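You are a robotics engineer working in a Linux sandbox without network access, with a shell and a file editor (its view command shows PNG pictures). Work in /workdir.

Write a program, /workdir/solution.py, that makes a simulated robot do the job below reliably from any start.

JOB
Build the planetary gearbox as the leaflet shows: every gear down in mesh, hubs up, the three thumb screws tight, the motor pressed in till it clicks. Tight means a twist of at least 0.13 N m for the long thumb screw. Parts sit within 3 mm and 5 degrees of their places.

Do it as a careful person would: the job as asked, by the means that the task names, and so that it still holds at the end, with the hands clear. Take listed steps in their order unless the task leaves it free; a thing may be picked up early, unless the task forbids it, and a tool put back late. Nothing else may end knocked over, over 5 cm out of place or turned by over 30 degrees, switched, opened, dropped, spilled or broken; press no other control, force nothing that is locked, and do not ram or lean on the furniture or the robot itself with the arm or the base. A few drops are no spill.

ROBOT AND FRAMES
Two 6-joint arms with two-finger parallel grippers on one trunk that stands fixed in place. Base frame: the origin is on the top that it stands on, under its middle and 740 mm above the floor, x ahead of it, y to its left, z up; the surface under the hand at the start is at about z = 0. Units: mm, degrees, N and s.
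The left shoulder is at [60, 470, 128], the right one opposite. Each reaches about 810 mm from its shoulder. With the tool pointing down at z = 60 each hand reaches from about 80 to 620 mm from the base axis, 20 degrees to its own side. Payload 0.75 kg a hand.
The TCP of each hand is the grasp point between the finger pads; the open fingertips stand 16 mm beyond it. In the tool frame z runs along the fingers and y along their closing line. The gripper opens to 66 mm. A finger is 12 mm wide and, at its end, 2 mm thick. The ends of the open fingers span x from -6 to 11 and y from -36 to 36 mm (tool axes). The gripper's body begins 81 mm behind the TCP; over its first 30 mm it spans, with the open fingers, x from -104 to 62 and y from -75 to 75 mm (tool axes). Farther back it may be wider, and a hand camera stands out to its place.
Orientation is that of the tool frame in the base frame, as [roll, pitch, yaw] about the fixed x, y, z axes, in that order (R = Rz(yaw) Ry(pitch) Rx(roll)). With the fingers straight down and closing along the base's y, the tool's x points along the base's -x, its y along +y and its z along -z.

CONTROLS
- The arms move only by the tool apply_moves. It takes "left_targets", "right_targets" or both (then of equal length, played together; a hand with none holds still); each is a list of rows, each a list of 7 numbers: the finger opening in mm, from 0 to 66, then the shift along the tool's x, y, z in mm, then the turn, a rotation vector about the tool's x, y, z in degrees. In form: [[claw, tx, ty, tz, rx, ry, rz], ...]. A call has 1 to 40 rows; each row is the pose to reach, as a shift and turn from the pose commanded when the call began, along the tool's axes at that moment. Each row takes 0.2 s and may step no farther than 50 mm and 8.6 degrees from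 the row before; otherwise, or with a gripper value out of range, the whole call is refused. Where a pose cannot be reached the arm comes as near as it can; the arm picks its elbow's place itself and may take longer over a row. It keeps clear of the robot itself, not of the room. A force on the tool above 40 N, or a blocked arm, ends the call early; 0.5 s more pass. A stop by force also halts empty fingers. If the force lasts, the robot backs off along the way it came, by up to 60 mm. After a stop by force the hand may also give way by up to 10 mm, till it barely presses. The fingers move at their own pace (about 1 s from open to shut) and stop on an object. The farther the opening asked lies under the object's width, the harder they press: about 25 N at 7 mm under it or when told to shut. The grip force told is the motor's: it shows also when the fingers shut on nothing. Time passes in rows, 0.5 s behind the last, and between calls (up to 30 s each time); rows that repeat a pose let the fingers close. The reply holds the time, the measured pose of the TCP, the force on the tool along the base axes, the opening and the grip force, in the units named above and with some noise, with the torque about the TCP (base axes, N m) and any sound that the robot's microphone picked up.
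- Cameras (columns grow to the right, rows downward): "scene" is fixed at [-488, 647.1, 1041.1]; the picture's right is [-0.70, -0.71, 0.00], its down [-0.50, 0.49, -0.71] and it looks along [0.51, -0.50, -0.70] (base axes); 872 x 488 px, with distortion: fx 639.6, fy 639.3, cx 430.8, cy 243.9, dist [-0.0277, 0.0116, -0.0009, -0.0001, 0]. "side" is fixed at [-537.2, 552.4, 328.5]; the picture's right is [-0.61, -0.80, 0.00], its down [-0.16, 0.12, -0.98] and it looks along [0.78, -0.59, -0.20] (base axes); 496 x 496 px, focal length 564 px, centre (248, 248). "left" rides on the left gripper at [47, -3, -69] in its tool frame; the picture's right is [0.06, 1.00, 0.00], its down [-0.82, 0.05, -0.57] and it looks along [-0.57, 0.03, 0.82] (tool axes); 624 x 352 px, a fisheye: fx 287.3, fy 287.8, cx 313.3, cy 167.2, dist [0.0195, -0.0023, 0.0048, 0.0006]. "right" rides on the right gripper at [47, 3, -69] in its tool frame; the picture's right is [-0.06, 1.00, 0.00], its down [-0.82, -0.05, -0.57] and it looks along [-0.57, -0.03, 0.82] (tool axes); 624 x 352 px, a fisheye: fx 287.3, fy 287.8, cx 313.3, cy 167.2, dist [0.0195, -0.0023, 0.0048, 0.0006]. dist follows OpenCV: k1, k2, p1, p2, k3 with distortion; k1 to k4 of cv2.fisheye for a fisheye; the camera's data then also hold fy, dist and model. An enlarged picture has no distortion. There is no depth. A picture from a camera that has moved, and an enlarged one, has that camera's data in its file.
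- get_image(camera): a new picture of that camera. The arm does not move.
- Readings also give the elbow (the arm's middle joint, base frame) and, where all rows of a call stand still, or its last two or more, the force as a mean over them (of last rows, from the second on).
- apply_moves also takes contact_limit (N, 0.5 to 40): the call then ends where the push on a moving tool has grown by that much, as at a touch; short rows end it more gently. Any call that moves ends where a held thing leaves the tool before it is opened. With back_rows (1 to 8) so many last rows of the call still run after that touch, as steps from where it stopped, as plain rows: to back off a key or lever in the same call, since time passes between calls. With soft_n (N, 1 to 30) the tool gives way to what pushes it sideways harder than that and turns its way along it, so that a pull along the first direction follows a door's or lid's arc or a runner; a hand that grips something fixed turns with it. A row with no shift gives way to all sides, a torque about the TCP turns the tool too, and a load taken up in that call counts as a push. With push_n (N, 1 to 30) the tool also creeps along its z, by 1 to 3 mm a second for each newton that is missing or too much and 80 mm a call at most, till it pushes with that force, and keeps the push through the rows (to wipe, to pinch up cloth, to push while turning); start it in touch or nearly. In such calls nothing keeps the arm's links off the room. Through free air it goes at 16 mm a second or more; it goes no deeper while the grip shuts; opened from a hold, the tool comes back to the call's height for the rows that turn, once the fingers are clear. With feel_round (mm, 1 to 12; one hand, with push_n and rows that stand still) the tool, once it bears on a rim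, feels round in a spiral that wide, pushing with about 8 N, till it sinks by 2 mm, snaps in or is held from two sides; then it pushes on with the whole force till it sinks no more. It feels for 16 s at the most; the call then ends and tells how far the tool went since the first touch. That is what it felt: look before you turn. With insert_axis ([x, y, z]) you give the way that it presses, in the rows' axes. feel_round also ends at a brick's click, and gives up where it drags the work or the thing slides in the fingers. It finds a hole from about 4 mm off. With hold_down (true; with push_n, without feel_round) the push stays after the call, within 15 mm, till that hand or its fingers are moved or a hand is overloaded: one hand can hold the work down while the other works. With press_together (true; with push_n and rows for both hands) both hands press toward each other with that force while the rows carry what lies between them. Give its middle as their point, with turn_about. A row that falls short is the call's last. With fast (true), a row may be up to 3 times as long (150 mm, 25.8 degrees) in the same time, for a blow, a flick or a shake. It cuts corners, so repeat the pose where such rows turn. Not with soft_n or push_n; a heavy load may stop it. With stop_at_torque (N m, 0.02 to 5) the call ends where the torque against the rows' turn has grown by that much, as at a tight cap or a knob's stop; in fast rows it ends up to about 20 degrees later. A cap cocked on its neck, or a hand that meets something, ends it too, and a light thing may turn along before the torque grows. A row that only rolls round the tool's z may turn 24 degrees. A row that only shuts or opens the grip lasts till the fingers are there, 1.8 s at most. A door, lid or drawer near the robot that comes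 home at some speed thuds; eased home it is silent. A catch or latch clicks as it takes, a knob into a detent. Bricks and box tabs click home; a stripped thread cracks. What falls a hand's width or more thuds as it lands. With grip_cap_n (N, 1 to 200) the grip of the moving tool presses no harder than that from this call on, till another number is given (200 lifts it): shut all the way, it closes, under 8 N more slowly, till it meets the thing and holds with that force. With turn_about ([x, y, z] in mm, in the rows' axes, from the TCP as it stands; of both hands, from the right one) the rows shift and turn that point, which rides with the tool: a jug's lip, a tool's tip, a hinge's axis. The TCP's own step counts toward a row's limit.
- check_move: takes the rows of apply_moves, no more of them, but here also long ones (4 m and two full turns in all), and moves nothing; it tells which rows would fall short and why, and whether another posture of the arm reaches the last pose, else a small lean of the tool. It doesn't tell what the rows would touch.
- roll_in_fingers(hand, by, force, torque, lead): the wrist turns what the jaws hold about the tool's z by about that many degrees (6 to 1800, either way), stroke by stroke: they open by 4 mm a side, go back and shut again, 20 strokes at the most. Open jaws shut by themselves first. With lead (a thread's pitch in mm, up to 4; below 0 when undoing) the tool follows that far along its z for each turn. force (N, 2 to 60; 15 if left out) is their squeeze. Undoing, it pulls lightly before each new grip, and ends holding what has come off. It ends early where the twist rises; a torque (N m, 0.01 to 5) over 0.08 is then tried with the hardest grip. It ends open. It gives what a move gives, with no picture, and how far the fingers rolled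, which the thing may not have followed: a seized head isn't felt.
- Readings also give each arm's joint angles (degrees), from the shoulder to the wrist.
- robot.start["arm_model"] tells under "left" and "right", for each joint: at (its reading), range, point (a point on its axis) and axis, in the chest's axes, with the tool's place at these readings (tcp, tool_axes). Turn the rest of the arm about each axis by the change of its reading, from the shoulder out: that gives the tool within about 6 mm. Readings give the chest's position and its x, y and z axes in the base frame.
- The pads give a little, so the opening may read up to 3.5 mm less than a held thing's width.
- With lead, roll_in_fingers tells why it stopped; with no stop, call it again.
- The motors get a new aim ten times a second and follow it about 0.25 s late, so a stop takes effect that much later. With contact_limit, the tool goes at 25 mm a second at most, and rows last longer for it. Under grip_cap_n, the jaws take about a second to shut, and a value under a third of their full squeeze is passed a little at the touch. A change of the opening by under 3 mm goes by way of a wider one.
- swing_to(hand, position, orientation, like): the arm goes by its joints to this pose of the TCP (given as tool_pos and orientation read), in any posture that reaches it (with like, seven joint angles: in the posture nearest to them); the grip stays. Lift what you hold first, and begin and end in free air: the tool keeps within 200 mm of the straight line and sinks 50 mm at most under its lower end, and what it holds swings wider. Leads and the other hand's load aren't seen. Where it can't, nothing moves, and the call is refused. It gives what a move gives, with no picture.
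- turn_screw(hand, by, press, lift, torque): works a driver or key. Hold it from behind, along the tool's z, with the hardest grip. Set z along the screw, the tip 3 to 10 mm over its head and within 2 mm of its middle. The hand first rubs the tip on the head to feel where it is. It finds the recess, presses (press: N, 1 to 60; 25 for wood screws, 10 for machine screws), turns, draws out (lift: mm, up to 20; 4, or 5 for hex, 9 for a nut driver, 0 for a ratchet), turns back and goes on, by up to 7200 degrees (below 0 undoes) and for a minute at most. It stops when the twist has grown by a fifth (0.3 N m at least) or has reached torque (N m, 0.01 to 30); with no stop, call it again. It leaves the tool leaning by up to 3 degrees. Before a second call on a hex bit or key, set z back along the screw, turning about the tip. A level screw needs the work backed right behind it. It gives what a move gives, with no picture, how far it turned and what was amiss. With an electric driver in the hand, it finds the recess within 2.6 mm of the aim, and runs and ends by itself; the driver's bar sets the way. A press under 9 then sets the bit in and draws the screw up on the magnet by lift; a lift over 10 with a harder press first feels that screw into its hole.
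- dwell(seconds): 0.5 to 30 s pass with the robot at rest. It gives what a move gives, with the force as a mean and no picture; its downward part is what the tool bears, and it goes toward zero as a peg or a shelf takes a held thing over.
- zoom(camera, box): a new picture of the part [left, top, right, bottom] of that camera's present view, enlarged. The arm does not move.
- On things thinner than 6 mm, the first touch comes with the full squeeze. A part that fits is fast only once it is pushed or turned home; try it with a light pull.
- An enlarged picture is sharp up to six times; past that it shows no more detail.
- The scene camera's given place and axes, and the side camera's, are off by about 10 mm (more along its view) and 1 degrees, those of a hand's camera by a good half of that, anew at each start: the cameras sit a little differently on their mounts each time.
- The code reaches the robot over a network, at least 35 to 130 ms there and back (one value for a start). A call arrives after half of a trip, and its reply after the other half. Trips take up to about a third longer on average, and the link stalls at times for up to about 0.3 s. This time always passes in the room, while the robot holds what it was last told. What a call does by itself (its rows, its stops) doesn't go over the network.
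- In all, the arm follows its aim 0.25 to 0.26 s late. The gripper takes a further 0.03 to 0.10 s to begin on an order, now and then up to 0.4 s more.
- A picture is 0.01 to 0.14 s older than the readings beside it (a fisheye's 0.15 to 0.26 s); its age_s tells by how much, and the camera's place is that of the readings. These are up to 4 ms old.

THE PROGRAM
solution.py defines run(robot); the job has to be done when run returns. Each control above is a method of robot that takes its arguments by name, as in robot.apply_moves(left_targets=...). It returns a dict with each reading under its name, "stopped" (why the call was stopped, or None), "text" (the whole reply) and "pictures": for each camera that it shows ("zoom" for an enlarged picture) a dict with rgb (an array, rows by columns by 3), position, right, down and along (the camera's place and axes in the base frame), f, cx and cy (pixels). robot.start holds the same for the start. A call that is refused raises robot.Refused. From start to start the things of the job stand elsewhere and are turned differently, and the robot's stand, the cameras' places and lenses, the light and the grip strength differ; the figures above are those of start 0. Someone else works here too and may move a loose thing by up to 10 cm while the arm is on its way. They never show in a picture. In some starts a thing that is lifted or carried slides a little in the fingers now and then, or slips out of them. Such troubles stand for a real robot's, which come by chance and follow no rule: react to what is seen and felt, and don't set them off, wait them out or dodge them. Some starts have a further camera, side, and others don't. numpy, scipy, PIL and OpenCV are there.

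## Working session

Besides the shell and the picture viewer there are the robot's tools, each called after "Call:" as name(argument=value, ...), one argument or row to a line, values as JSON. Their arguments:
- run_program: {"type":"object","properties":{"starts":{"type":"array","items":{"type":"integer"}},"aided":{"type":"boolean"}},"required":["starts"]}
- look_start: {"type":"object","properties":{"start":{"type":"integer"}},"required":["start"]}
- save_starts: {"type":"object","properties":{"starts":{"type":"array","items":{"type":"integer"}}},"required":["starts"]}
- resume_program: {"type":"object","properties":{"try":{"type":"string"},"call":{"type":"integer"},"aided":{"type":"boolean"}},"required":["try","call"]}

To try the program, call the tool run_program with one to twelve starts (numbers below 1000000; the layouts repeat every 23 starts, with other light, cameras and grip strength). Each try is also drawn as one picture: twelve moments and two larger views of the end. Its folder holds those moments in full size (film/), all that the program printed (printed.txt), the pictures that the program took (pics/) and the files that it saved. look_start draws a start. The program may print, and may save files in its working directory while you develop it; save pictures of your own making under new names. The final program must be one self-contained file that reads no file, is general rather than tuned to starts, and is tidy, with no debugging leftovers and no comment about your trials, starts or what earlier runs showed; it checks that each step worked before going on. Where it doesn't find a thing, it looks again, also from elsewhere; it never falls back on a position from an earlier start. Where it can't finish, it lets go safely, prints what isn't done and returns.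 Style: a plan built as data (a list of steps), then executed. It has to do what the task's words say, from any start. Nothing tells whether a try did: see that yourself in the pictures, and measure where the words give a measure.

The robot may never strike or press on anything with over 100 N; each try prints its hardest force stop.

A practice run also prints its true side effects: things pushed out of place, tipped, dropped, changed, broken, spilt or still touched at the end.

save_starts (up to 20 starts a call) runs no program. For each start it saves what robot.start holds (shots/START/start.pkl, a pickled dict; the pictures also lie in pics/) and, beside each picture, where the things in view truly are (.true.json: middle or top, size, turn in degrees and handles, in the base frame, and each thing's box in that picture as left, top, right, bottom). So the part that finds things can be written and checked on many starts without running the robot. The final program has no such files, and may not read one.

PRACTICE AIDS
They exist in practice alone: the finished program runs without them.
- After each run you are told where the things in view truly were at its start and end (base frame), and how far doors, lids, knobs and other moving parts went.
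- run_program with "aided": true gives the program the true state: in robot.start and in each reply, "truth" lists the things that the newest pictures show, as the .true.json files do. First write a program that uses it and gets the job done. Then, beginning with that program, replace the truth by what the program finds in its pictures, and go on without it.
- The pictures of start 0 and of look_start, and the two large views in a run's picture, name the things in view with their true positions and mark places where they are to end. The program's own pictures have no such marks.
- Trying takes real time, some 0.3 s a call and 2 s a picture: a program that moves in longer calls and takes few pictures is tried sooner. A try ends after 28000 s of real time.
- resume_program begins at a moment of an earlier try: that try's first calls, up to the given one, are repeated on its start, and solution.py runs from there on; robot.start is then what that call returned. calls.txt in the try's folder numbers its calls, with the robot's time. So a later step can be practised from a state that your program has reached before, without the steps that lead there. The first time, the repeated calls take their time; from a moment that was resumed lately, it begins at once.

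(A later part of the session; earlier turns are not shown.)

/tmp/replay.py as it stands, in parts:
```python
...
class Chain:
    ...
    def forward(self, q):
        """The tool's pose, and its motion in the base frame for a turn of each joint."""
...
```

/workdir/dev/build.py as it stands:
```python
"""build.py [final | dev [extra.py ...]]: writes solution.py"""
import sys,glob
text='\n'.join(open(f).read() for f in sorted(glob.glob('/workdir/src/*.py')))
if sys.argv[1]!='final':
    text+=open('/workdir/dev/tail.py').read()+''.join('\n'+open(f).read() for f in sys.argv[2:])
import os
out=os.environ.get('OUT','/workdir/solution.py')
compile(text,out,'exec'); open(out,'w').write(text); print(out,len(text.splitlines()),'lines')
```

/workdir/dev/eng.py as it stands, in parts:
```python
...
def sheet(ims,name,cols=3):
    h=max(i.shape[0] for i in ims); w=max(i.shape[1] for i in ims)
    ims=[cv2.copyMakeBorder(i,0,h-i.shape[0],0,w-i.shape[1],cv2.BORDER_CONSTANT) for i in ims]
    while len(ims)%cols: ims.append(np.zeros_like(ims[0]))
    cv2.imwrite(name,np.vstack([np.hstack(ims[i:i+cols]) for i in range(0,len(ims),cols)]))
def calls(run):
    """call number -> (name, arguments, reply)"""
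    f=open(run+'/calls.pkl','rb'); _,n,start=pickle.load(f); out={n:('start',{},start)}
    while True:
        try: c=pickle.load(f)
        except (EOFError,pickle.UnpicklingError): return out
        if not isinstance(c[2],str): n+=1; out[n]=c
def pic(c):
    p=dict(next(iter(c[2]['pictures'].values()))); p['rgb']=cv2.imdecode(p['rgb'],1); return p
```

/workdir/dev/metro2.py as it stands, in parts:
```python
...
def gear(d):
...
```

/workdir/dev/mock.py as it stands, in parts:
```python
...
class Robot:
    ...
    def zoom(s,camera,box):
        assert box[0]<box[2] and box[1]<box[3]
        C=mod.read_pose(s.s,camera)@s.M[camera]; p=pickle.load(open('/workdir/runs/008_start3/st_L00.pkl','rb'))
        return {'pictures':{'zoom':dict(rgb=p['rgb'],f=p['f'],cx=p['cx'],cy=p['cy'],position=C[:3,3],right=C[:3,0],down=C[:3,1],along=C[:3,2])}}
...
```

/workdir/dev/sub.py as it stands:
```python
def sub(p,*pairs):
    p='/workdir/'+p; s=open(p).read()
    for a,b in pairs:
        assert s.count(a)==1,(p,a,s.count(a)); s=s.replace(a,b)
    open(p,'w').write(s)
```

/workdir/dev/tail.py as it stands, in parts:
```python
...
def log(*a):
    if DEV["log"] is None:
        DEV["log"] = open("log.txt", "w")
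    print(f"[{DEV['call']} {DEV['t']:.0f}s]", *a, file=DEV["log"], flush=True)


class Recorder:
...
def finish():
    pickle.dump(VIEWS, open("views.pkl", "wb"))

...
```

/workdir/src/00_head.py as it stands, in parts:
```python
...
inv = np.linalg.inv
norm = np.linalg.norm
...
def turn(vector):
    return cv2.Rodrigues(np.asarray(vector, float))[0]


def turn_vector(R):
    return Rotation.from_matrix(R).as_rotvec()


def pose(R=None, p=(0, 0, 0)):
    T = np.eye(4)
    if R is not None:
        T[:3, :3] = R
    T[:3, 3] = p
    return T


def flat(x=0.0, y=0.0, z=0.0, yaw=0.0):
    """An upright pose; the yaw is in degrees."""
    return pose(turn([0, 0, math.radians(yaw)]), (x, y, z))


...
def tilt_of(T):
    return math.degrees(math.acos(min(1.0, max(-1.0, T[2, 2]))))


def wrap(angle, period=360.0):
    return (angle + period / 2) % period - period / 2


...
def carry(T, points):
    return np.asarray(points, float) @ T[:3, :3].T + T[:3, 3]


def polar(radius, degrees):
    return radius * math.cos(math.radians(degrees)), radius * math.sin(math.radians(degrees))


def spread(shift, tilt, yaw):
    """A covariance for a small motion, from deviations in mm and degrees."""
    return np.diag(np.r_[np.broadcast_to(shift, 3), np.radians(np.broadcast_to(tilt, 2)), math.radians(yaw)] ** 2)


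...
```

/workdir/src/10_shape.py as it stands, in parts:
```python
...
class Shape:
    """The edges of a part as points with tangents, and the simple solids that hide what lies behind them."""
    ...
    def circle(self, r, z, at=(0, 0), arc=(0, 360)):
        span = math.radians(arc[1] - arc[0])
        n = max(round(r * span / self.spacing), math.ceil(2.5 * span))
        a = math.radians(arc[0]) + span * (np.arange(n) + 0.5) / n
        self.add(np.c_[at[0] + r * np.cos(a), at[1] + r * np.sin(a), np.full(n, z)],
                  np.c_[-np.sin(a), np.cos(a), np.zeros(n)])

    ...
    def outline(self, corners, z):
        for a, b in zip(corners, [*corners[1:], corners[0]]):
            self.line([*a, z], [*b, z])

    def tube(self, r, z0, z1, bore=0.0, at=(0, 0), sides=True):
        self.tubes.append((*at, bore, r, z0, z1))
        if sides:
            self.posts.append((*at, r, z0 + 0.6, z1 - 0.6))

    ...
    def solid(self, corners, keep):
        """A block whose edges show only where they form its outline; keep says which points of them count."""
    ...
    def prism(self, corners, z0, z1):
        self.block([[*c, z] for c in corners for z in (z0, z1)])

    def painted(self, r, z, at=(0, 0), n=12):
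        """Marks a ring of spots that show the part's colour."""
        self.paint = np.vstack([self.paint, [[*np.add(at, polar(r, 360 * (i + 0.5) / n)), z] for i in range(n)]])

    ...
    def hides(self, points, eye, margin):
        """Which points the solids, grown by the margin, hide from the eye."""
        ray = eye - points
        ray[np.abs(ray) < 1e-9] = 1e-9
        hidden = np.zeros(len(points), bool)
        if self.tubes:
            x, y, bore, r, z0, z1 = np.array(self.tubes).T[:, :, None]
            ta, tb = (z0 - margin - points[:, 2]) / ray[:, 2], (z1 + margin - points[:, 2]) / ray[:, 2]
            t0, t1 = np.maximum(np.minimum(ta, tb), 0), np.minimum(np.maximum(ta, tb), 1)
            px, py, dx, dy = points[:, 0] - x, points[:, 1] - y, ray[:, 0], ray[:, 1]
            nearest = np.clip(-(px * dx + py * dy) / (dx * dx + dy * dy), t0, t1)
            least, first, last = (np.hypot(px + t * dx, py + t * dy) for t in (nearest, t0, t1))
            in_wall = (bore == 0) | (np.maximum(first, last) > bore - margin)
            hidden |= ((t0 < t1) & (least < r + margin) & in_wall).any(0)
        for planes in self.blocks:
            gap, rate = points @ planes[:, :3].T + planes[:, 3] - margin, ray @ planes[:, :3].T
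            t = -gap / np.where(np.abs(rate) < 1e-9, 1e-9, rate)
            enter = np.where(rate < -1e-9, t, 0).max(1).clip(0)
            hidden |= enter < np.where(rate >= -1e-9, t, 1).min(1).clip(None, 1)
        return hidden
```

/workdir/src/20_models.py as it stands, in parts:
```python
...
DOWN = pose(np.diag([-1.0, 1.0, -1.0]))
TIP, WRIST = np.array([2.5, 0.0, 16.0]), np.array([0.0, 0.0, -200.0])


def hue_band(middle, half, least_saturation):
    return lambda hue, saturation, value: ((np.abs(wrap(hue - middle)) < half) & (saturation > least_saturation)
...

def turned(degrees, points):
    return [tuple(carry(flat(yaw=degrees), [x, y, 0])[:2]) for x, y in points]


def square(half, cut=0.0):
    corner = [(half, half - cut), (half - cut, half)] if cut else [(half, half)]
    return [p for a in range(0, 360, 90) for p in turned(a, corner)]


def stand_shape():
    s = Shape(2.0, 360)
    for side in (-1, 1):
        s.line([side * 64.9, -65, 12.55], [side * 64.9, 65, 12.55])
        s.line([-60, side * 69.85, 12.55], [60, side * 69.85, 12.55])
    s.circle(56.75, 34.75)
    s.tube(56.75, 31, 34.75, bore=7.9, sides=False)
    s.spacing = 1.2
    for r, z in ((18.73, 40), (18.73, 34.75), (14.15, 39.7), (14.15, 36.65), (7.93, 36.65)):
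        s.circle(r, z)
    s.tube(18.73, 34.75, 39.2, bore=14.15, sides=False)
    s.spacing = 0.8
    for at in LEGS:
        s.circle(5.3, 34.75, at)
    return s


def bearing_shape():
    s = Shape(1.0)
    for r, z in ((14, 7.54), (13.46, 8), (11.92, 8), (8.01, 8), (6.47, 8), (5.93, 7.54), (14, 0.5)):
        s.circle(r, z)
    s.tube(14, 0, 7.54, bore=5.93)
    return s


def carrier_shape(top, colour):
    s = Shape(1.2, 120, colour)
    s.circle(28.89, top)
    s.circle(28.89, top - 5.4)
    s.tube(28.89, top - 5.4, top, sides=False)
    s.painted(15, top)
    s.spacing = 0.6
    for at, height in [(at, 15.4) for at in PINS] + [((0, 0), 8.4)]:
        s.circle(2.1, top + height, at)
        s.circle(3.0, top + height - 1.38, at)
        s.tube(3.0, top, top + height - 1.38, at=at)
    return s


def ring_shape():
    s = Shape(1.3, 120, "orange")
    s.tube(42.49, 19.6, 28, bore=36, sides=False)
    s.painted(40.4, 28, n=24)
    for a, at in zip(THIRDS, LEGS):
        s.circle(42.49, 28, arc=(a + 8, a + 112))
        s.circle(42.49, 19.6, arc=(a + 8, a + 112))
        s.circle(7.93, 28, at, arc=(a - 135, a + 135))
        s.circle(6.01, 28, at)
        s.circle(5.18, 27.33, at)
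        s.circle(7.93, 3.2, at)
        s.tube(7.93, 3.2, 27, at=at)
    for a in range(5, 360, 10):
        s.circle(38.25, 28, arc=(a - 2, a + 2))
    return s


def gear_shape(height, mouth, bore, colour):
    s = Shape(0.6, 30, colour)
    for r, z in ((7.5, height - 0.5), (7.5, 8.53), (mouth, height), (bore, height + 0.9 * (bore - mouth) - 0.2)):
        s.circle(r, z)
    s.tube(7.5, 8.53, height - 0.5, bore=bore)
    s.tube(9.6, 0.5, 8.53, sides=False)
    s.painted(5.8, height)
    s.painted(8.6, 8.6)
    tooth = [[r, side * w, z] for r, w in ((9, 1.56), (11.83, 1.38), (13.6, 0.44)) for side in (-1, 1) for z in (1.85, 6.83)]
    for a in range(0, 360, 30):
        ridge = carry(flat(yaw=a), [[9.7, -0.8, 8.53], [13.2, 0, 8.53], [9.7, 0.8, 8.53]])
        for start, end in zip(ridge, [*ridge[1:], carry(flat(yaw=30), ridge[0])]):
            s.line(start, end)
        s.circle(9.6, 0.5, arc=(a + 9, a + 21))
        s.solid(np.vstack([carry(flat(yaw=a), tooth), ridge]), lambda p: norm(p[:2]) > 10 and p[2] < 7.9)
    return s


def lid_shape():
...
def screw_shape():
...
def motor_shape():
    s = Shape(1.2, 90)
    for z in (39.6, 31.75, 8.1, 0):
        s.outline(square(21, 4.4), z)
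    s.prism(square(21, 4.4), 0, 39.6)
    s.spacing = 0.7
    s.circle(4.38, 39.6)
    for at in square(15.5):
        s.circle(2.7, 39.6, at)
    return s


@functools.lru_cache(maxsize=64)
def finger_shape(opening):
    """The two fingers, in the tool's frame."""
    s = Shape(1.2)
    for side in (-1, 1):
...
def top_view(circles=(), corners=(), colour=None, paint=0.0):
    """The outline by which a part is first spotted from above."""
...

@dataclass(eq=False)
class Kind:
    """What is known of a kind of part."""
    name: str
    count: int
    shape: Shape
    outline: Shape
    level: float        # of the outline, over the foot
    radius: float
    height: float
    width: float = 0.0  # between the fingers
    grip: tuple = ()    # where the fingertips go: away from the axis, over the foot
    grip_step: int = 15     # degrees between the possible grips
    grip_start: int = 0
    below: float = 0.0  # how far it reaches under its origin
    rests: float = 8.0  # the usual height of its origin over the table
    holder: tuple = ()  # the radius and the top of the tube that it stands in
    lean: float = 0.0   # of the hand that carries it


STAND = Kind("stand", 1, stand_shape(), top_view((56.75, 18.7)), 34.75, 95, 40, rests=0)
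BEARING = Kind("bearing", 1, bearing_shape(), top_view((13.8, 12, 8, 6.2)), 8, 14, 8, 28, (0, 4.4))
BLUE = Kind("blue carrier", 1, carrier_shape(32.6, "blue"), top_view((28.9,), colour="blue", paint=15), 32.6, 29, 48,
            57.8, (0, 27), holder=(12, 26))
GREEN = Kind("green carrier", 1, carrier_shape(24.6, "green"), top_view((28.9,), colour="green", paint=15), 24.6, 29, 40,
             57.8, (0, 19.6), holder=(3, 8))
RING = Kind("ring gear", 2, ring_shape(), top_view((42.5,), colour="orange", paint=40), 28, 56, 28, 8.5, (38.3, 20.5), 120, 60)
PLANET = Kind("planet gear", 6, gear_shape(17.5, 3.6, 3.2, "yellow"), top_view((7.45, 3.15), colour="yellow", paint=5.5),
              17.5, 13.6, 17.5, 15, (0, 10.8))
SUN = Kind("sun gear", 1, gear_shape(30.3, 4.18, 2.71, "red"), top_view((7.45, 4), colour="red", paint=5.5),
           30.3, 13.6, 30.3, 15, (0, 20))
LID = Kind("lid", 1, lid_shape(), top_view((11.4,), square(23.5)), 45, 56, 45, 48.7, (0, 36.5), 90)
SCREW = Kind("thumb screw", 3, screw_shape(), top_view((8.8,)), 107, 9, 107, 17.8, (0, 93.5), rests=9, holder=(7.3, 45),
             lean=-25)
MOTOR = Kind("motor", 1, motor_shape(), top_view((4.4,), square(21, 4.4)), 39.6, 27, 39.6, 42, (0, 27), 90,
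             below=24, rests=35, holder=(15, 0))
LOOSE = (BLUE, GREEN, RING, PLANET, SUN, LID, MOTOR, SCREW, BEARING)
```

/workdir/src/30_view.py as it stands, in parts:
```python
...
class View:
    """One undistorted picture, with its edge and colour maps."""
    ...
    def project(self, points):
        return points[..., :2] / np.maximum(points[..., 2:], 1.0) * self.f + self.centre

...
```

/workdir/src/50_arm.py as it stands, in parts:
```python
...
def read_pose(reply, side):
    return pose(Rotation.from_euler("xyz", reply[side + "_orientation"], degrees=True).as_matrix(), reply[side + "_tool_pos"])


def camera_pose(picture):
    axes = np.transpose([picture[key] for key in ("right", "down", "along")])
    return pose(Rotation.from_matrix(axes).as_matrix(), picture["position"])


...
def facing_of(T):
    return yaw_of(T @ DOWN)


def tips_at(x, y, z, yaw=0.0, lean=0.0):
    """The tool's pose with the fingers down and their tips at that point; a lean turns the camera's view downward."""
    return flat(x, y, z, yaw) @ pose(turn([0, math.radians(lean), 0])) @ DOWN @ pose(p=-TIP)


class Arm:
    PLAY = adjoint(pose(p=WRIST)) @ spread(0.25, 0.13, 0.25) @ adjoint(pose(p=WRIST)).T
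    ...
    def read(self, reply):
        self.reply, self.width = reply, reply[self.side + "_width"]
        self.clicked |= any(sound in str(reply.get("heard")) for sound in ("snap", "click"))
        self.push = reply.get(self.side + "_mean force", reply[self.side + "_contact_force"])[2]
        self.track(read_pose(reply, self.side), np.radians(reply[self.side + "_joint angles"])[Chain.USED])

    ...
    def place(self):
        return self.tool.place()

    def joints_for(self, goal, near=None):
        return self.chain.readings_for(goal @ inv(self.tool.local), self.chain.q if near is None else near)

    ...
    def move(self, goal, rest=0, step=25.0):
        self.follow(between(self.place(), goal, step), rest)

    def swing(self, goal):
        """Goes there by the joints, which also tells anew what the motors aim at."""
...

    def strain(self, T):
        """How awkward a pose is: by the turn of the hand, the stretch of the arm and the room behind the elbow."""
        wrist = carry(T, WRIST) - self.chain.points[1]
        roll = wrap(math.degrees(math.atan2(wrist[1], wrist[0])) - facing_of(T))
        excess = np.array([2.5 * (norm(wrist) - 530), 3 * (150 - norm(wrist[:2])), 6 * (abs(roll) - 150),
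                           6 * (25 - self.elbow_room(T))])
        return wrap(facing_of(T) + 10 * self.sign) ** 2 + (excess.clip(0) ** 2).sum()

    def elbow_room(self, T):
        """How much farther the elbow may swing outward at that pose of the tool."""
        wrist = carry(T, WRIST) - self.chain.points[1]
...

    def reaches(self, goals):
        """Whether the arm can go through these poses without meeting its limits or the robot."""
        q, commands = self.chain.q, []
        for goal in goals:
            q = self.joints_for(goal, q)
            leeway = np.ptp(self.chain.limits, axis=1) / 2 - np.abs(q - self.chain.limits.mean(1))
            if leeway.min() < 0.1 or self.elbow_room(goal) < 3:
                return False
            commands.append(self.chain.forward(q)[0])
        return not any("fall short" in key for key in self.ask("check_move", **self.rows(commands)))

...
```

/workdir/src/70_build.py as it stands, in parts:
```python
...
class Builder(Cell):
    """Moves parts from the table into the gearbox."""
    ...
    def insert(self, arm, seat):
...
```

```bash
cd /workdir; cat > dev/slides.py <<'EOF'
"""slides.py PREFIX...: changes of the grip between two inspections of one carry, and slips"""
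import sys,glob,re,numpy as np
for f in [f for p in sys.argv[1:] for f in sorted(glob.glob(f'/workdir/runs/{p}*/log.txt'))]:
    last=None; step=''; out=[]
    for line in open(f):
        m=re.match(r'\[(\d+) (\d+)s\]\s+(\S+) ?(.*)',line)
        if not m: continue
        n,t,w,rest=m.groups()
        if w=='=====': step=rest.split(' real')[0][:22]
        if w=='grip': last=None
        if w=='inspect':
            v=np.array(re.findall(r'-?\d+\.?\d*',rest),float); v=np.r_[v[1:4],v[-2:]]
            if last is not None and (np.abs(v-last)[:3].max()>1.2 or np.abs(v-last)[3:].max()>2.5): out.append(f'{n} {step}: {np.round(v-last,1)}')
            last=v
        if w=='*' and 'left the tool' in rest: out.append(f'{n} {step}: SLIP')
    if out: print(f.split('/')[-2],'; '.join(out))
EOF
python3 dev/slides.py 01 02
```

```text
019_start1 566 19 the motor into the : SLIP
023_start10 227 6 planet gear 3 onto t: [ 0.1 -0.1 -0.1  1.2  4.6]; 398 13 the lid onto the ri: SLIP
023_start11 367 13 the lid onto the ri: SLIP; 388 13 the lid onto the ri: [-0.  -0.   4.   0.1  0.4]; 422 14 thumb screw 1 throu: [ 0.4 -0.3  1.4 -0.   0.2]; 454 15 thumb screw 2 throu: [ 0.2 -0.1  2.7  0.6  1.6]
023_start13 106 2 the blue carrier int: SLIP
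023_start16 229 7 the green carrier be: [ 1.2 -0.9 -0.1 -0.1  0.1]; 459 15 thumb screw 2 throu: [-0.3  0.8  0.  -1.8  4.1]
023_start17 533 18 thumb screw 2 tight: SLIP
023_start18 648 19 thumb screw 3 tight: SLIP
024_start21 395 13 the lid onto the ri: SLIP; 677 20 the motor into the : [ 0.   0.   4.3 -0.3  0.4]
024_start25 487 15 thumb screw 2 throu: [-0.5  0.7 -0.1  2.7 -2.1]
024_start29 448 15 thumb screw 2 throu: [ 0.6 -0.5  1.3 -0.1  0.4]
024_start31 467 15 thumb screw 2 throu: [ 0.2 -0.1  2.8  0.4  0.5]
```

```bash
cd /workdir; cat > /tmp/s1.py <<'EOF'
exec(open('/workdir/dev/eng.py').read())
for run,n,side in (('023_start10',398,'right'),('023_start11',367,'right'),('023_start13',106,'left'),('024_start21',395,'right')):
    C=calls('runs/'+run)
    for k in range(n-3,n+1):
        name,a,r=C[k]
        if name=='apply_moves': print(run,k,r['t'],len(a[side+'_targets']),r[side+'_tool_pos'],r[side+'_width'],r[side+'_grip_force'],r[side+'_contact_force'],(r['stopped'] or '')[:20],r.get('heard'))
    del C
EOF
python3 /tmp/s1.py; python3 - <<'EOF'
import pickle
s=pickle.load(open('/workdir/runs/024_start21/calls.pkl','rb'))[2]
print(s['arm_model']['left'])
EOF
```

```text
023_start10 395 630.3 2 [184.2, -169.4, 61.2] 47.7 31.8 [0.9, 0.1, 4.0]  None
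023_start10 396 632.0 6 [183.3, -170.9, 72.7] 47.7 31.7 [0.7, 0.5, -3.3]  None
023_start10 398 634.7 22 [183.0, -144.4, 129.2] 36.9 0.0 [1.2, 5.1, -0.4] stopped in row 9 (ri None
023_start11 365 573.2 7 [182.0, -162.2, 60.7] 61.9 0.0 [0.3, 0.3, 2.9]  None
023_start11 366 574.4 2 [182.1, -162.2, 60.6] 47.5 33.2 [1.0, 1.1, 7.0]  None
023_start11 367 576.5 6 [181.7, -163.7, 71.6] 37.0 0.0 [0.7, 1.9, 0.1] stopped in row 6 (ri None
023_start13 103 179.1 2 [95.6, 328.6, 51.7] 56.2 27.4 [-0.1, 0.4, 4.4]  None
023_start13 104 181.5 9 [95.0, 331.8, 88.0] 56.2 27.1 [-1.0, -0.9, -3.6]  None
023_start13 106 185.2 28 [126.5, 176.8, 111.7] 45.6 0.0 [0.6, -4.6, 0.4] stopped in row 14 (l None
024_start21 392 650.0 2 [173.9, -167.8, 62.2] 47.5 28.2 [0.5, 0.3, 6.2]  None
024_start21 393 651.8 6 [172.8, -168.8, 73.9] 47.5 28.6 [0.3, 0.9, -4.0]  None
024_start21 395 654.7 22 [169.4, -143.1, 121.7] 37.3 0.0 [1.4, 5.4, -0.6] stopped in row 9 (ri None
{'at': [36.66, -6.68, 0.0, 75.64, 0.08, 111.8, 36.6], 'range': [[-175.0, 175.0], [-104.0, 70.0], [0.0, 0.0], [2.0, 178.0], [-175.0, 175.0], [-105.0, 126.0], [-175.0, 175.0]], 'point': [[60.0, 470.0, -48.0], [60.0, 470.0, 0.0], [60.0, 470.0, 0.0], [79.5, 455.5, 304.9], [229.2, 344.1, 376.7], [304.1, 288.3, 412.6], [302.9, 289.1, 307.9]], 'axis': [[0.0, 0.0, -1.0], [0.5971, 0.8022, 0.0], [0.0, 0.0, 0.0], [0.5971, 0.8022, 0.0], [-0.7487, 0.5573, -0.359], [0.5975, 0.8019, -0.0014], [0.0115, -0.0069, 0.9999]], 'slides': [False, False, False, False, False, False, False], 'tcp': [301.8, 289.7, 212.9], 'tool_axes': [[-0.9999, 0.0008, 0.0107], [0.0009, 1.0, 0.0069], [-0.0107, 0.0069, -0.9999]]}
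```

```bash
cd /workdir; python3 - <<'EOF'
import cv2,glob,numpy as np
print(sorted(glob.glob('runs/024_start24/film/*'))[:30])
a=cv2.imread('start0/pics/000_side.png'); b=cv2.imread('start0/pics/000_scene.png')
a=cv2.resize(a,None,fx=1.6,fy=1.6,interpolation=cv2.INTER_CUBIC); b=cv2.resize(b[:,150:750],(976,794),interpolation=cv2.INTER_CUBIC)
cv2.imwrite('view/m1.png',np.hstack([a,b]))
EOF
```

```text
['runs/024_start24/film/00_0s.png', 'runs/024_start24/film/01_37s.png', 'runs/024_start24/film/02_80s.png', 'runs/024_start24/film/03_118s.png', 'runs/024_start24/film/04_171s.png', 'runs/024_start24/film/05_252s.png', 'runs/024_start24/film/06_351s.png', 'runs/024_start24/film/07_486s.png', 'runs/024_start24/film/08_668s.png', 'runs/024_start24/film/09_782s.png', 'runs/024_start24/film/10_925s.png', 'runs/024_start24/film/11_1073s.png']
```

View /workdir/view/m1.png

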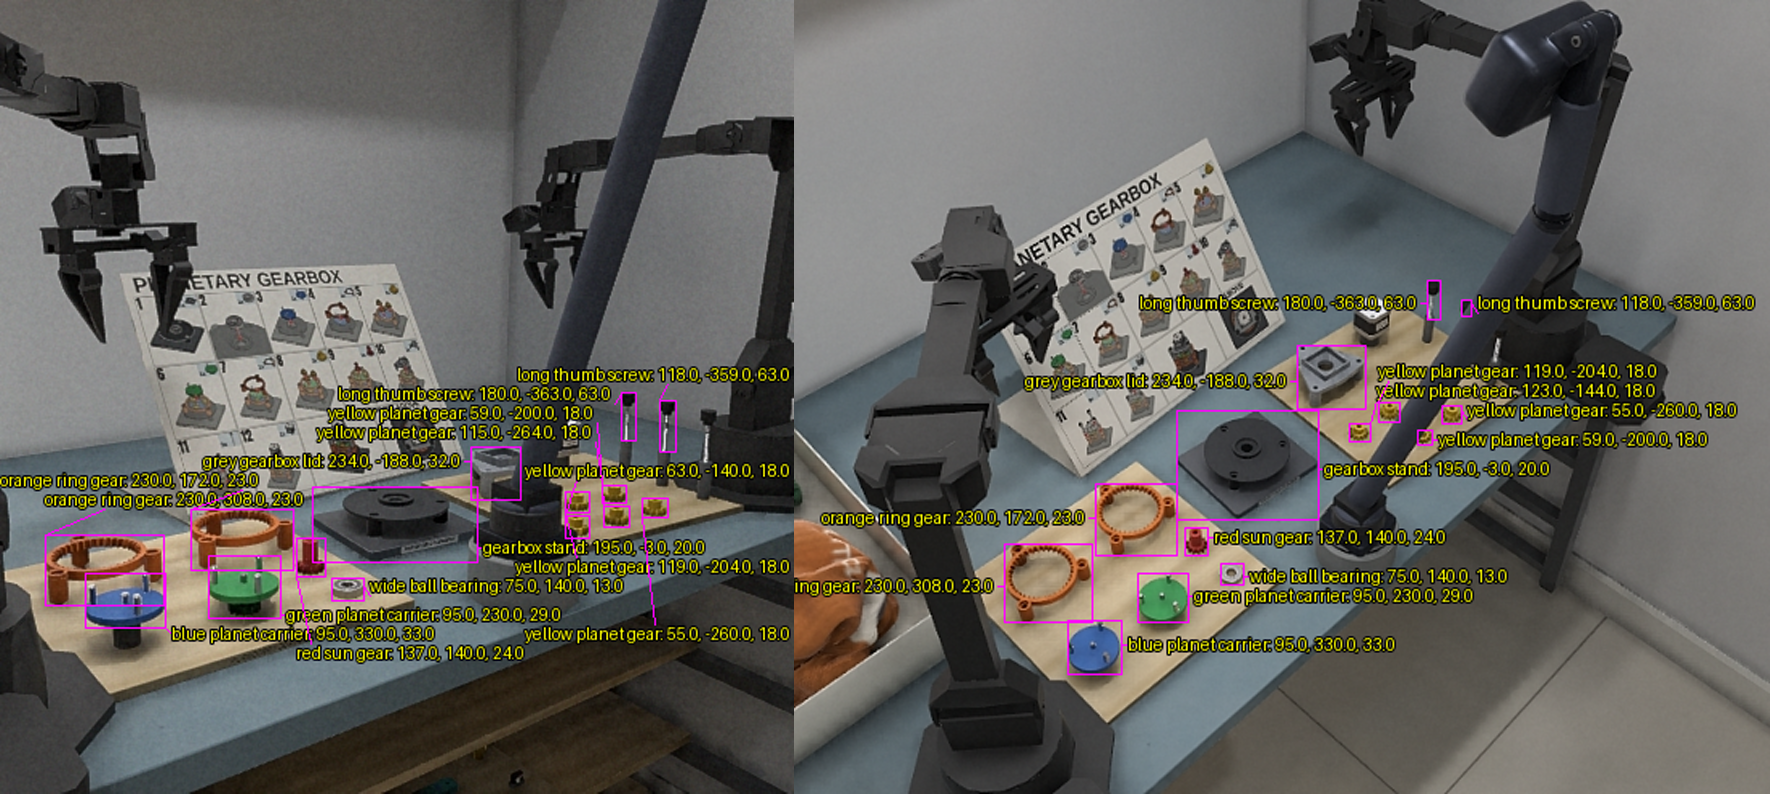

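```bash
cd /workdir; cat > /tmp/x_hand.py <<'EOF'
def run(robot):
    robot = Recorder(robot)
    b = Builder(robot); arm = b.arms["left"]
    cam = robot.start["pictures"]["side"]; C = camera_pose(cam)
    arm.swing(tips_at(200, 250, 205))
    for n, (yaw, lean, roll) in enumerate(((-37, 0, 0), (53, 0, 0), (-127, 0, 0), (-37, 0, 0))):
        arm.move(tips_at(200, 250, 205, yaw, lean), rest=4)
        if n == 3:
            arm.opening = 20.0
            arm.move(tips_at(170, 250, 300, -37, 30), rest=6)
        p = carry(inv(C) @ arm.reading, (0, 0, -100)); u, v = p[:2] / p[2] * cam["f"] + (cam["cx"], cam["cy"])
        robot.zoom(camera="side", box=[max(0, u - 100), max(0, v - 100), u + 100, v + 100])
        log(n, arm.reading)
    finish()
EOF
python3 dev/build.py dev /tmp/x_hand.py
```

```text
/workdir/solution.py 1827 lines
```

Call:
run_program(
  starts=[0],
)

```text
start 0: the program crashed; ended at 13 s after 6 calls; force stops 0; side effects: none; picture: runs/025_start0/film.png
truly, at the start (base frame, mm): gearbox stand middle [195.0, -3.0, 20.0], turned -95.0 degrees; wide ball bearing middle [75.0, 140.0, 13.0], turned -90.0 degrees; blue planet carrier middle [95.0, 330.0, 33.0], turned -90.0 degrees; green planet carrier middle [95.0, 230.0, 29.0], turned -90.0 degrees; orange ring gear middle [230.0, 308.0, 23.0], turned -90.0 degrees; yellow planet gear middle [123.0, -144.0, 18.0], turned -94.0 degrees; yellow planet gear middle [119.0, -204.0, 18.0], turned -87.0 degrees; yellow planet gear middle [115.0, -264.0, 18.0], turned -80.0 degrees; orange ring gear middle [230.0, 172.0, 23.0], turned -90.0 degrees; yellow planet gear middle [63.0, -140.0, 18.0], turned -94.0 degrees; yellow planet gear middle [59.0, -200.0, 18.0], turned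 -87.0 degrees; yellow planet gear middle [55.0, -260.0, 18.0], turned -81.0 degrees; red sun gear middle [137.0, 140.0, 24.0], turned -90.0 degrees; grey gearbox lid middle [234.0, -188.0, 32.0], turned -94.0 degrees; long thumb screw middle [180.0, -363.0, 63.0], turned -94.0 degrees; long thumb screw middle [118.0, -359.0, 63.0], turned -94.0 degrees
truly, at the end (base frame, mm): gearbox stand middle [195.0, -3.0, 20.0], turned -95.0 degrees; wide ball bearing middle [75.0, 140.0, 13.0], turned -90.0 degrees; blue planet carrier middle [95.0, 330.0, 33.0], turned -90.0 degrees; green planet carrier middle [95.0, 230.0, 29.0], turned -90.0 degrees; orange ring gear middle [230.0, 308.0, 23.0], turned -90.0 degrees; yellow planet gear middle [123.0, -144.0, 18.0], turned -94.0 degrees; yellow planet gear middle [119.0, -204.0, 18.0], turned -87.0 degrees; yellow planet gear middle [115.0, -264.0, 18.0], turned -80.0 degrees; orange ring gear middle [230.0, 172.0, 23.0], turned -90.0 degrees; yellow planet gear middle [63.0, -140.0, 18.0], turned -94.0 degrees; yellow planet gear middle [59.0, -200.0, 18.0], turned -87.0 degrees; yellow planet gear middle [55.0, -260.0, 18.0], turned -81.0 degrees; red sun gear middle [137.0, 140.0, 24.0], turned -90.0 degrees; grey gearbox lid middle [234.0, -188.0, 32.0], turned -94.0 degrees; long thumb screw middle [180.0, -363.0, 63.0], turned -94.0 degrees; long thumb screw middle [118.0, -359.0, 63.0], turned -94.0 degrees
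Traceback (most recent call last):
  File "solution.py", line 1820, in run
    arm.move(tips_at(200, 250, 205, yaw, lean), rest=4)
    ~~~~~~~~^^^^^^^^^^^^^^^^^^^^^^^^^^^^^^^^^^^^^^^^^^^
  File "solution.py", line 933, in move
    self.follow(between(self.place(), goal, step), rest)
    ~~~~~~~~~~~^^^^^^^^^^^^^^^^^^^^^^^^^^^^^^^^^^^^^^^^^
  File "solution.py", line 930, in follow
    self.send(commands + commands[-1:] * rest)
    ~~~~~~~~~^^^^^^^^^^^^^^^^^^^^^^^^^^^^^^^^^
  File "solution.py", line 905, in send
    raise Trouble(f"the {self.side} arm did not get through: {fault}")
<run_path>.Trouble: the left arm did not get through: row 13 (row 13: joint 6 at its end (1 is at the shoulder); short by 2.0 mm and 6.0 degrees)
```

```bash
cd /workdir; cat > /tmp/s2.py <<'EOF'
exec(open('/workdir/dev/eng.py').read())
C=calls('runs/025_start0'); ims=[]
for n,c in C.items():
    if c[0]!='zoom': continue
    p=pic(c); v=View(p); cam=camera_pose(p); T=read_pose(C[n-1][2],'left')
    im=cv2.resize((255*(p['rgb']/255.)**.55).astype('uint8')[...,::-1],None,fx=1.7,fy=1.7,interpolation=cv2.INTER_CUBIC)
    px=lambda q:tuple((v.project(carry(inv(cam)@T,q))*1.7).astype(int).tolist())
    ax=1 if len(ims)==0 else 0
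    for a in range(-120,121,20):
        q0=[0,0,20];q1=[0,0,-220];q0[ax]=q1[ax]=a
        cv2.line(im,px(q0),px(q1),(0,255,255) if a==0 else (0,200,0),1); cv2.putText(im,str(a),px(q0),0,.4,(0,0,255),1)
    for z in range(16,-221,-20):
        q0=[0,0,z];q1=[0,0,z];q0[ax]=-120;q1[ax]=120
        cv2.line(im,px(q0),px(q1),(0,200,0),1); cv2.putText(im,str(z),px(q1),0,.4,(0,0,255),1)
    ims.append(im)
sheet(ims,'view/m1.png',2)
EOF
python3 /tmp/s2.py
```

```text
(no output)
```

View /workdir/view/m1.png

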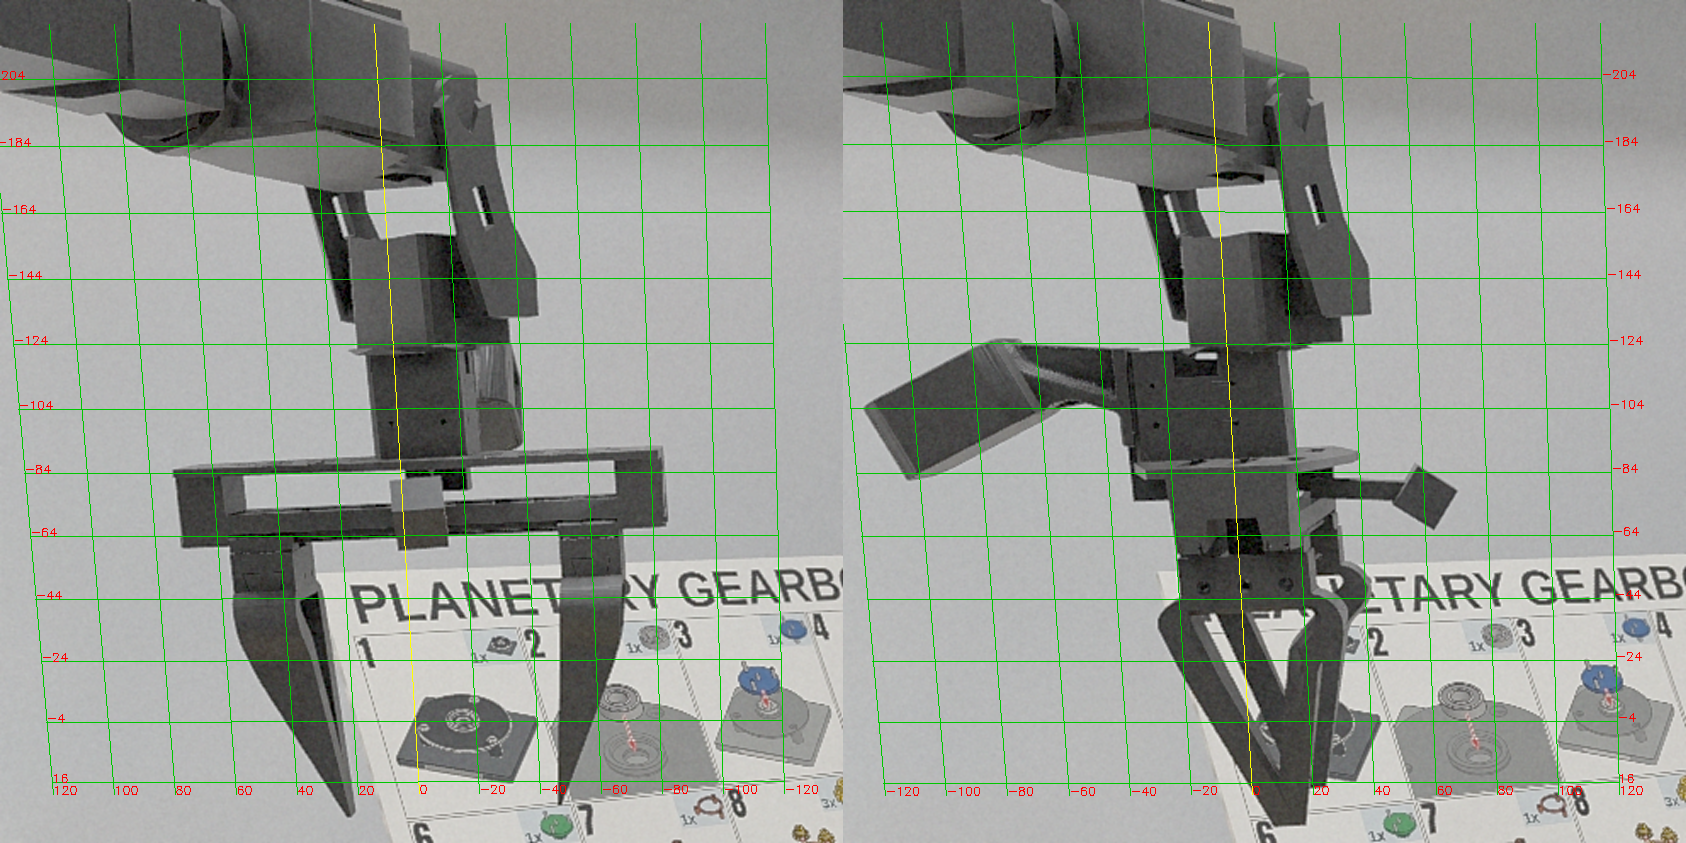

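```bash
cd /workdir; rm -rf /tmp/src_bak_1830; cp -r src /tmp/src_bak_1830; cat > /tmp/e2.py <<'EOF'
import sys; sys.path.insert(0,'/workdir/dev')
from sub import sub
sub('src/00_head.py',
('''def spread(shift, tilt, yaw):''','''def orientations(step, period):
    """Turns that come within about the step (degrees) of any way in which a thing of that period can lie."""
    for tilt in np.arange(0, 181, step):
        for azimuth in np.linspace(0, 360, max(1, round(360 * math.sin(math.radians(tilt)) / step)), endpoint=False):
            for spin in np.arange(0, period or 1, step):
                yield pose(Rotation.from_euler("ZYZ", (azimuth, tilt, spin), degrees=True).as_matrix())


def spread(shift, tilt, yaw):'''))
sub('src/10_shape.py',
('''    def painted(self, r, z''','''    def box(self, x0, x1, half, z0, z1):
        corners = [(x0, -half), (x1, -half), (x1, half), (x0, half)]
        self.prism(corners, z0, z1)
        self.outline(corners, z0)
        self.outline(corners, z1)

    def painted(self, r, z'''),
('''        return hidden
''','''        return hidden

    def depth(self, points):
        """How deep the deepest point lies in the solids; below zero, about how far the nearest is from them."""
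        depths = [-(points @ planes[:, :3].T + planes[:, 3]).max(1) for planes in self.blocks]
        for x, y, bore, r, z0, z1 in self.tubes:
            away, z = np.hypot(points[:, 0] - x, points[:, 1] - y), points[:, 2]
            depths.append(np.min([r - away, away - (bore or -r), z - z0, z1 - z], axis=0))
        return np.max(depths)

    def room_to(self, other, T):
        """The room between this shape and another that has the pose T in its frame."""
        return -max(self.depth(carry(T, other.points)), other.depth(carry(inv(T), self.points)))

    def span(self, T):
        """The heights of its lowest and its highest point at that pose."""
        heights = carry(T, self.points)[:, 2]
        return heights.min(), heights.max()
'''))
s=open('/workdir/src/20_models.py').read()
a=s.index('@dataclass(eq=False)')
s=s[:a]+'''@dataclass
class Hold:
    """A way to hold a part: across its axis, or across a wall or a leg that stands away from it."""
    width: float
    z: float                    # of the fingertips over the foot, when they point down
    away: float = 0.0
    angles: range = range(0, 360, 15)
    sides: tuple = (0,)

    def grips(self, lean):
        """The tool's poses in the part's frame."""
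        return [tips_at(*polar(self.away, a), self.z + BITE, a + side, lean) @ flat(z=BITE)
                for a in self.angles for side in self.sides]


@dataclass(eq=False)
class Kind:
    """What is known of a kind of part."""
    name: str
    count: int
    shape: Shape
    outline: Shape
    level: float                # of the outline, over the foot
    radius: float
    height: float
    sure: float                 # the least score of a fit by which it counts as found
    holds: tuple = ()           # the usual one first
    leans: tuple = (0, 10, -10, 20)     # of a hand that can put it into its seat, the usual one first
    below: float = 0.0          # how far it reaches under its origin
    rests: float = 8.0          # the usual height of its origin over the table
    holder: tuple = ()          # the radius and the top of the tube or peg that keeps it upright

    @property
    def middle(self):
        return np.array([0, 0, (self.height - self.below) / 2])

    @property
    def size(self):
        return norm(self.shape.points - self.middle, axis=1).max()

    @property
    def draw(self):
        """How far it must be lifted to come off its holder."""
        return self.holder[1] + self.below if self.holder else 0.0


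TEETH = Hold(27.2, 1.0)
LEG = Hold(16, 10, 48, range(0, 360, 120), (0, 180))
WIDE_LEANS = (0, 10, -10, 20, 30, 40, 50, 60)

STAND = Kind("stand", 1, stand_shape(), top_view((56.75, 18.7)), 34.75, 95, 40, 0.35, rests=0)
BEARING = Kind("bearing", 1, bearing_shape(), top_view((13.8, 12, 8, 6.2)), 8, 14, 8, 0.4, (Hold(28, 4.4),))
BLUE = Kind("blue carrier", 1, blue_shape(), top_view((28.9,), colour="blue", paint=15), 32.6, 29, 48, 0.48,
            (Hold(57.8, 25),), WIDE_LEANS, holder=(12, 26))
GREEN = Kind("green carrier", 1, green_shape(), top_view((28.9,), colour="green", paint=15), 24.6, 29, 40, 0.48,
             (Hold(57.8, 19.6),), holder=(3, 8))
RING = Kind("ring gear", 2, ring_shape(), top_view((42.5,), colour="orange", paint=40), 28, 56, 28, 0.48,
            (Hold(8.5, 20.5, 38.3, range(60, 360, 120), (-90, 90)), LEG))
PLANET = Kind("planet gear", 6, gear_shape(17.5, 3.6, 3.2, "yellow"), top_view((7.45, 3.15), colour="yellow", paint=5.5),
              17.5, 13.6, 17.5, 0.38, (Hold(15, 10.8), TEETH))
SUN = Kind("sun gear", 1, gear_shape(30.3, 4.18, 2.71, "red"), top_view((7.45, 4), colour="red", paint=5.5),
           30.3, 13.6, 30.3, 0.38, (Hold(15, 20), TEETH))
LID = Kind("lid", 1, lid_shape(), top_view((11.4,), square(23.5)), 45, 56, 45, 0.45,
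           (Hold(48.7, 36.5, angles=range(0, 360, 90)), LEG))
SCREW = Kind("thumb screw", 3, screw_shape(), top_view((8.8,)), 107, 9, 107, 0.4, (Hold(17.8, 93.8),), (-25, 50, 60, 70),
             rests=9, holder=(7.3, 45))
MOTOR = Kind("motor", 1, motor_shape(), top_view((4.4,), square(21, 4.4)), 39.6, 27, 39.6, 0.5,
             (Hold(42, 27, angles=range(0, 360, 90)),), WIDE_LEANS, below=24, rests=35, holder=(15, 0))
LOOSE = (BLUE, GREEN, RING, PLANET, SUN, LID, MOTOR, SCREW, BEARING)
'''
open('/workdir/src/20_models.py','w').write(s)
sub('src/20_models.py',
('''TIP, WRIST = np.array([2.5, 0.0, 16.0]), np.array([0.0, 0.0, -200.0])
''','''TIP, WRIST = np.array([2.5, 0.0, 16.0]), np.array([0.0, 0.0, -200.0])
BITE = 3.5          # how far the fingertips reach past the point that they hold
BOARD = 9.0         # the height of the boards that the parts lie on
'''),
('''def turned(degrees, points):''','''def tips_at(x, y, z, yaw=0.0, lean=0.0):
    """The tool's pose with the fingers down and their tips at that point; a lean turns the camera's view downward."""
    return flat(x, y, z, yaw) @ pose(turn([0, math.radians(lean), 0])) @ DOWN @ pose(p=-TIP)


def turned(degrees, points):'''),
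('''    s.circle(56.75, 34.75)
''','''    s.prism([(x, y) for x in (-64.9, 64.9) for y in (-69.85, 69.85)], 0, 12.55)
    s.circle(56.75, 34.75)
'''),
('''def carrier_shape(top, colour):
    s = Shape(1.2, 120, colour)
    s.circle(28.89, top)
    s.circle(28.89, top - 5.4)
    s.tube(28.89, top - 5.4, top, sides=False)
    s.painted(15, top)
''','''def add_teeth(s):
    """The twelve teeth at the foot of a gear."""
    s.tube(9.6, 0.5, 8.53, sides=False)
    s.painted(8.6, 8.6)
    s.painted(7, 0)
    tooth = [[r, side * w, z] for r, w in ((9, 1.56), (11.83, 1.38), (13.6, 0.44)) for side in (-1, 1) for z in (1.85, 6.83)]
    for a in range(0, 360, 30):
        ridge = carry(flat(yaw=a), [[9.7, -0.8, 8.53], [13.2, 0, 8.53], [9.7, 0.8, 8.53]])
        for start, end in zip(ridge, [*ridge[1:], carry(flat(yaw=30), ridge[0])]):
            s.line(start, end)
        s.circle(9.6, 0.5, arc=(a + 9, a + 21))
        s.solid(np.vstack([carry(flat(yaw=a), tooth), ridge]), lambda p: norm(p[:2]) > 10 and p[2] < 7.9)


def carrier_shape(top, colour):
    s = Shape(1.2, 120, colour)
    for z in (top, top - 5.4):
        s.circle(28.89, z)
        s.painted(18, z)
    s.tube(28.89, top - 5.4, top, sides=False)
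'''),
('''def ring_shape():''','''def blue_shape():
    s = carrier_shape(32.6, "blue")
    s.circle(5.9, 0.3)
    s.tube(5.9, 0.3, 27.2)
    return s


def green_shape():
    s = carrier_shape(24.6, "green")
    s.tube(7.5, 8.53, 19.2)
    s.circle(3.2, 0)
    add_teeth(s)
    return s


def ring_shape():'''),
('''    s.tube(9.6, 0.5, 8.53, sides=False)
    s.painted(5.8, height)
    s.painted(8.6, 8.6)
    tooth = [[r, side * w, z] for r, w in ((9, 1.56), (11.83, 1.38), (13.6, 0.44)) for side in (-1, 1) for z in (1.85, 6.83)]
    for a in range(0, 360, 30):
        ridge = carry(flat(yaw=a), [[9.7, -0.8, 8.53], [13.2, 0, 8.53], [9.7, 0.8, 8.53]])
        for start, end in zip(ridge, [*ridge[1:], carry(flat(yaw=30), ridge[0])]):
            s.line(start, end)
        s.circle(9.6, 0.5, arc=(a + 9, a + 21))
        s.solid(np.vstack([carry(flat(yaw=a), tooth), ridge]), lambda p: norm(p[:2]) > 10 and p[2] < 7.9)
    return s
''','''    s.painted(5.8, height)
    s.circle(3.2, 0)
    add_teeth(s)
    return s
'''),
('''    for at in square(15.5):
        s.circle(2.7, 39.6, at)
''','''    for at in square(15.5):
        s.circle(2.7, 39.6, at)
    for r, z0, z1 in ((11, -2, 0), (2.5, -24, -2)):
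        s.circle(r, z0)
        s.tube(r, z0, z1, sides=r < 5)
'''),
('''@functools.lru_cache
def holder_shape(radius, top):
    s = Shape(1.0)
''','''def body_shape():
    """The gripper behind its fingers, in the tool's frame and a little too large: rail, camera, bracket and wrist."""
    s = Shape(10.0)
    for box in ((-40, 32, 80, -100, -66), (30, 66, 16, -100, -70), (-116, -40, 28, -140, -85), (-45, 45, 45, -245, -100)):
        s.box(*box)
    return s


BODY = body_shape()


@functools.lru_cache
def holder_shape(radius, top):
    s = Shape(2.0)
    s.circle(radius, top)
'''))
sub('src/50_arm.py',
('''def tips_at(x, y, z, yaw=0.0, lean=0.0):
    """The tool's pose with the fingers down and their tips at that point; a lean turns the camera's view downward."""
    return flat(x, y, z, yaw) @ pose(turn([0, math.radians(lean), 0])) @ DOWN @ pose(p=-TIP)
''','''def lean_of(T):
    return tilt_of(T @ DOWN)
'''),
('''    def strain(self, T):
        """How awkward a pose is: by the turn of the hand, the stretch of the arm and the room behind the elbow."""
        wrist = carry(T, WRIST) - self.chain.points[1]
        roll = wrap(math.degrees(math.atan2(wrist[1], wrist[0])) - facing_of(T))
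''','''    def bearings(self, T):
        """The direction of the arm at that pose of the tool, and how far the hand is turned from it (degrees)."""
        x, y, _ = carry(T, WRIST) - self.chain.points[1]
        direction = math.degrees(math.atan2(y, x))
        return direction, wrap(facing_of(T) - direction)

    def halfway(self, A, B):
        """The pose between two others, on the way round that keeps the last joint off its ends."""
        half = flat(yaw=(sum(self.bearings(B)) - sum(self.bearings(A))) / 2)[:3, :3]
        first, second = half @ A[:3, :3], half.T @ B[:3, :3]
        return pose(turn(turn_vector(second @ first.T) / 2) @ first, (A[:3, 3] + B[:3, 3]) / 2)

    def strain(self, T):
        """How awkward a pose is: by the turn of the hand, the stretch of the arm and the room behind the elbow."""
        wrist, roll = carry(T, WRIST) - self.chain.points[1], self.bearings(T)[1]
'''),
('''        """Whether the arm can go through these poses without meeting its limits or the robot."""
        q, commands = self.chain.q, []
        for goal in goals:
            q = self.joints_for(goal, q)
            leeway = np.ptp(self.chain.limits, axis=1) / 2 - np.abs(q - self.chain.limits.mean(1))
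            if leeway.min() < 0.1 or self.elbow_room(goal) < 3:
                return False
            commands.append(self.chain.forward(q)[0])
''','''        """Whether the arm can go through these poses, and a little past the last, without meeting its limits or the robot."""
        inward = min((axis[:2] - goals[-1][:2, 3] for axis in (np.zeros(3), self.chain.points[0])), key=norm)
        q, commands = self.chain.q, []
        for goal in [self.halfway(self.place(), goals[0]), *goals, flat(*6 * inward / norm(inward), -8) @ goals[-1]]:
            q = self.joints_for(goal, q)
            leeway = np.ptp(self.chain.limits, axis=1) / 2 - np.abs(q - self.chain.limits.mean(1))
            commands.append(self.chain.forward(q)[0])
            if len(commands) > 1 and (min(leeway.min() - 0.1, abs(q[4]) - 0.35) < 0 or self.elbow_room(goal) < 3):
                return False
        commands = commands[1:]
'''))
EOF
python3 /tmp/e2.py; sed -n '/def reaches/,/def picture/p' src/50_arm.py
```

```text
    def reaches(self, goals):
        """Whether the arm can go through these poses, and a little past the last, without meeting its limits or the robot."""
        inward = min((axis[:2] - goals[-1][:2, 3] for axis in (np.zeros(3), self.chain.points[0])), key=norm)
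        q, commands = self.chain.q, []
        for goal in [self.halfway(self.place(), goals[0]), *goals, flat(*6 * inward / norm(inward), -8) @ goals[-1]]:
            q = self.joints_for(goal, q)
            leeway = np.ptp(self.chain.limits, axis=1) / 2 - np.abs(q - self.chain.limits.mean(1))
            commands.append(self.chain.forward(q)[0])
            if len(commands) > 1 and (min(leeway.min() - 0.1, abs(q[4]) - 0.35) < 0 or self.elbow_room(goal) < 3):
                return False
        commands = commands[1:]
        return not any("fall short" in key for key in self.ask("check_move", **self.rows(commands)))

    def picture(self, points, margin=1.1):
```

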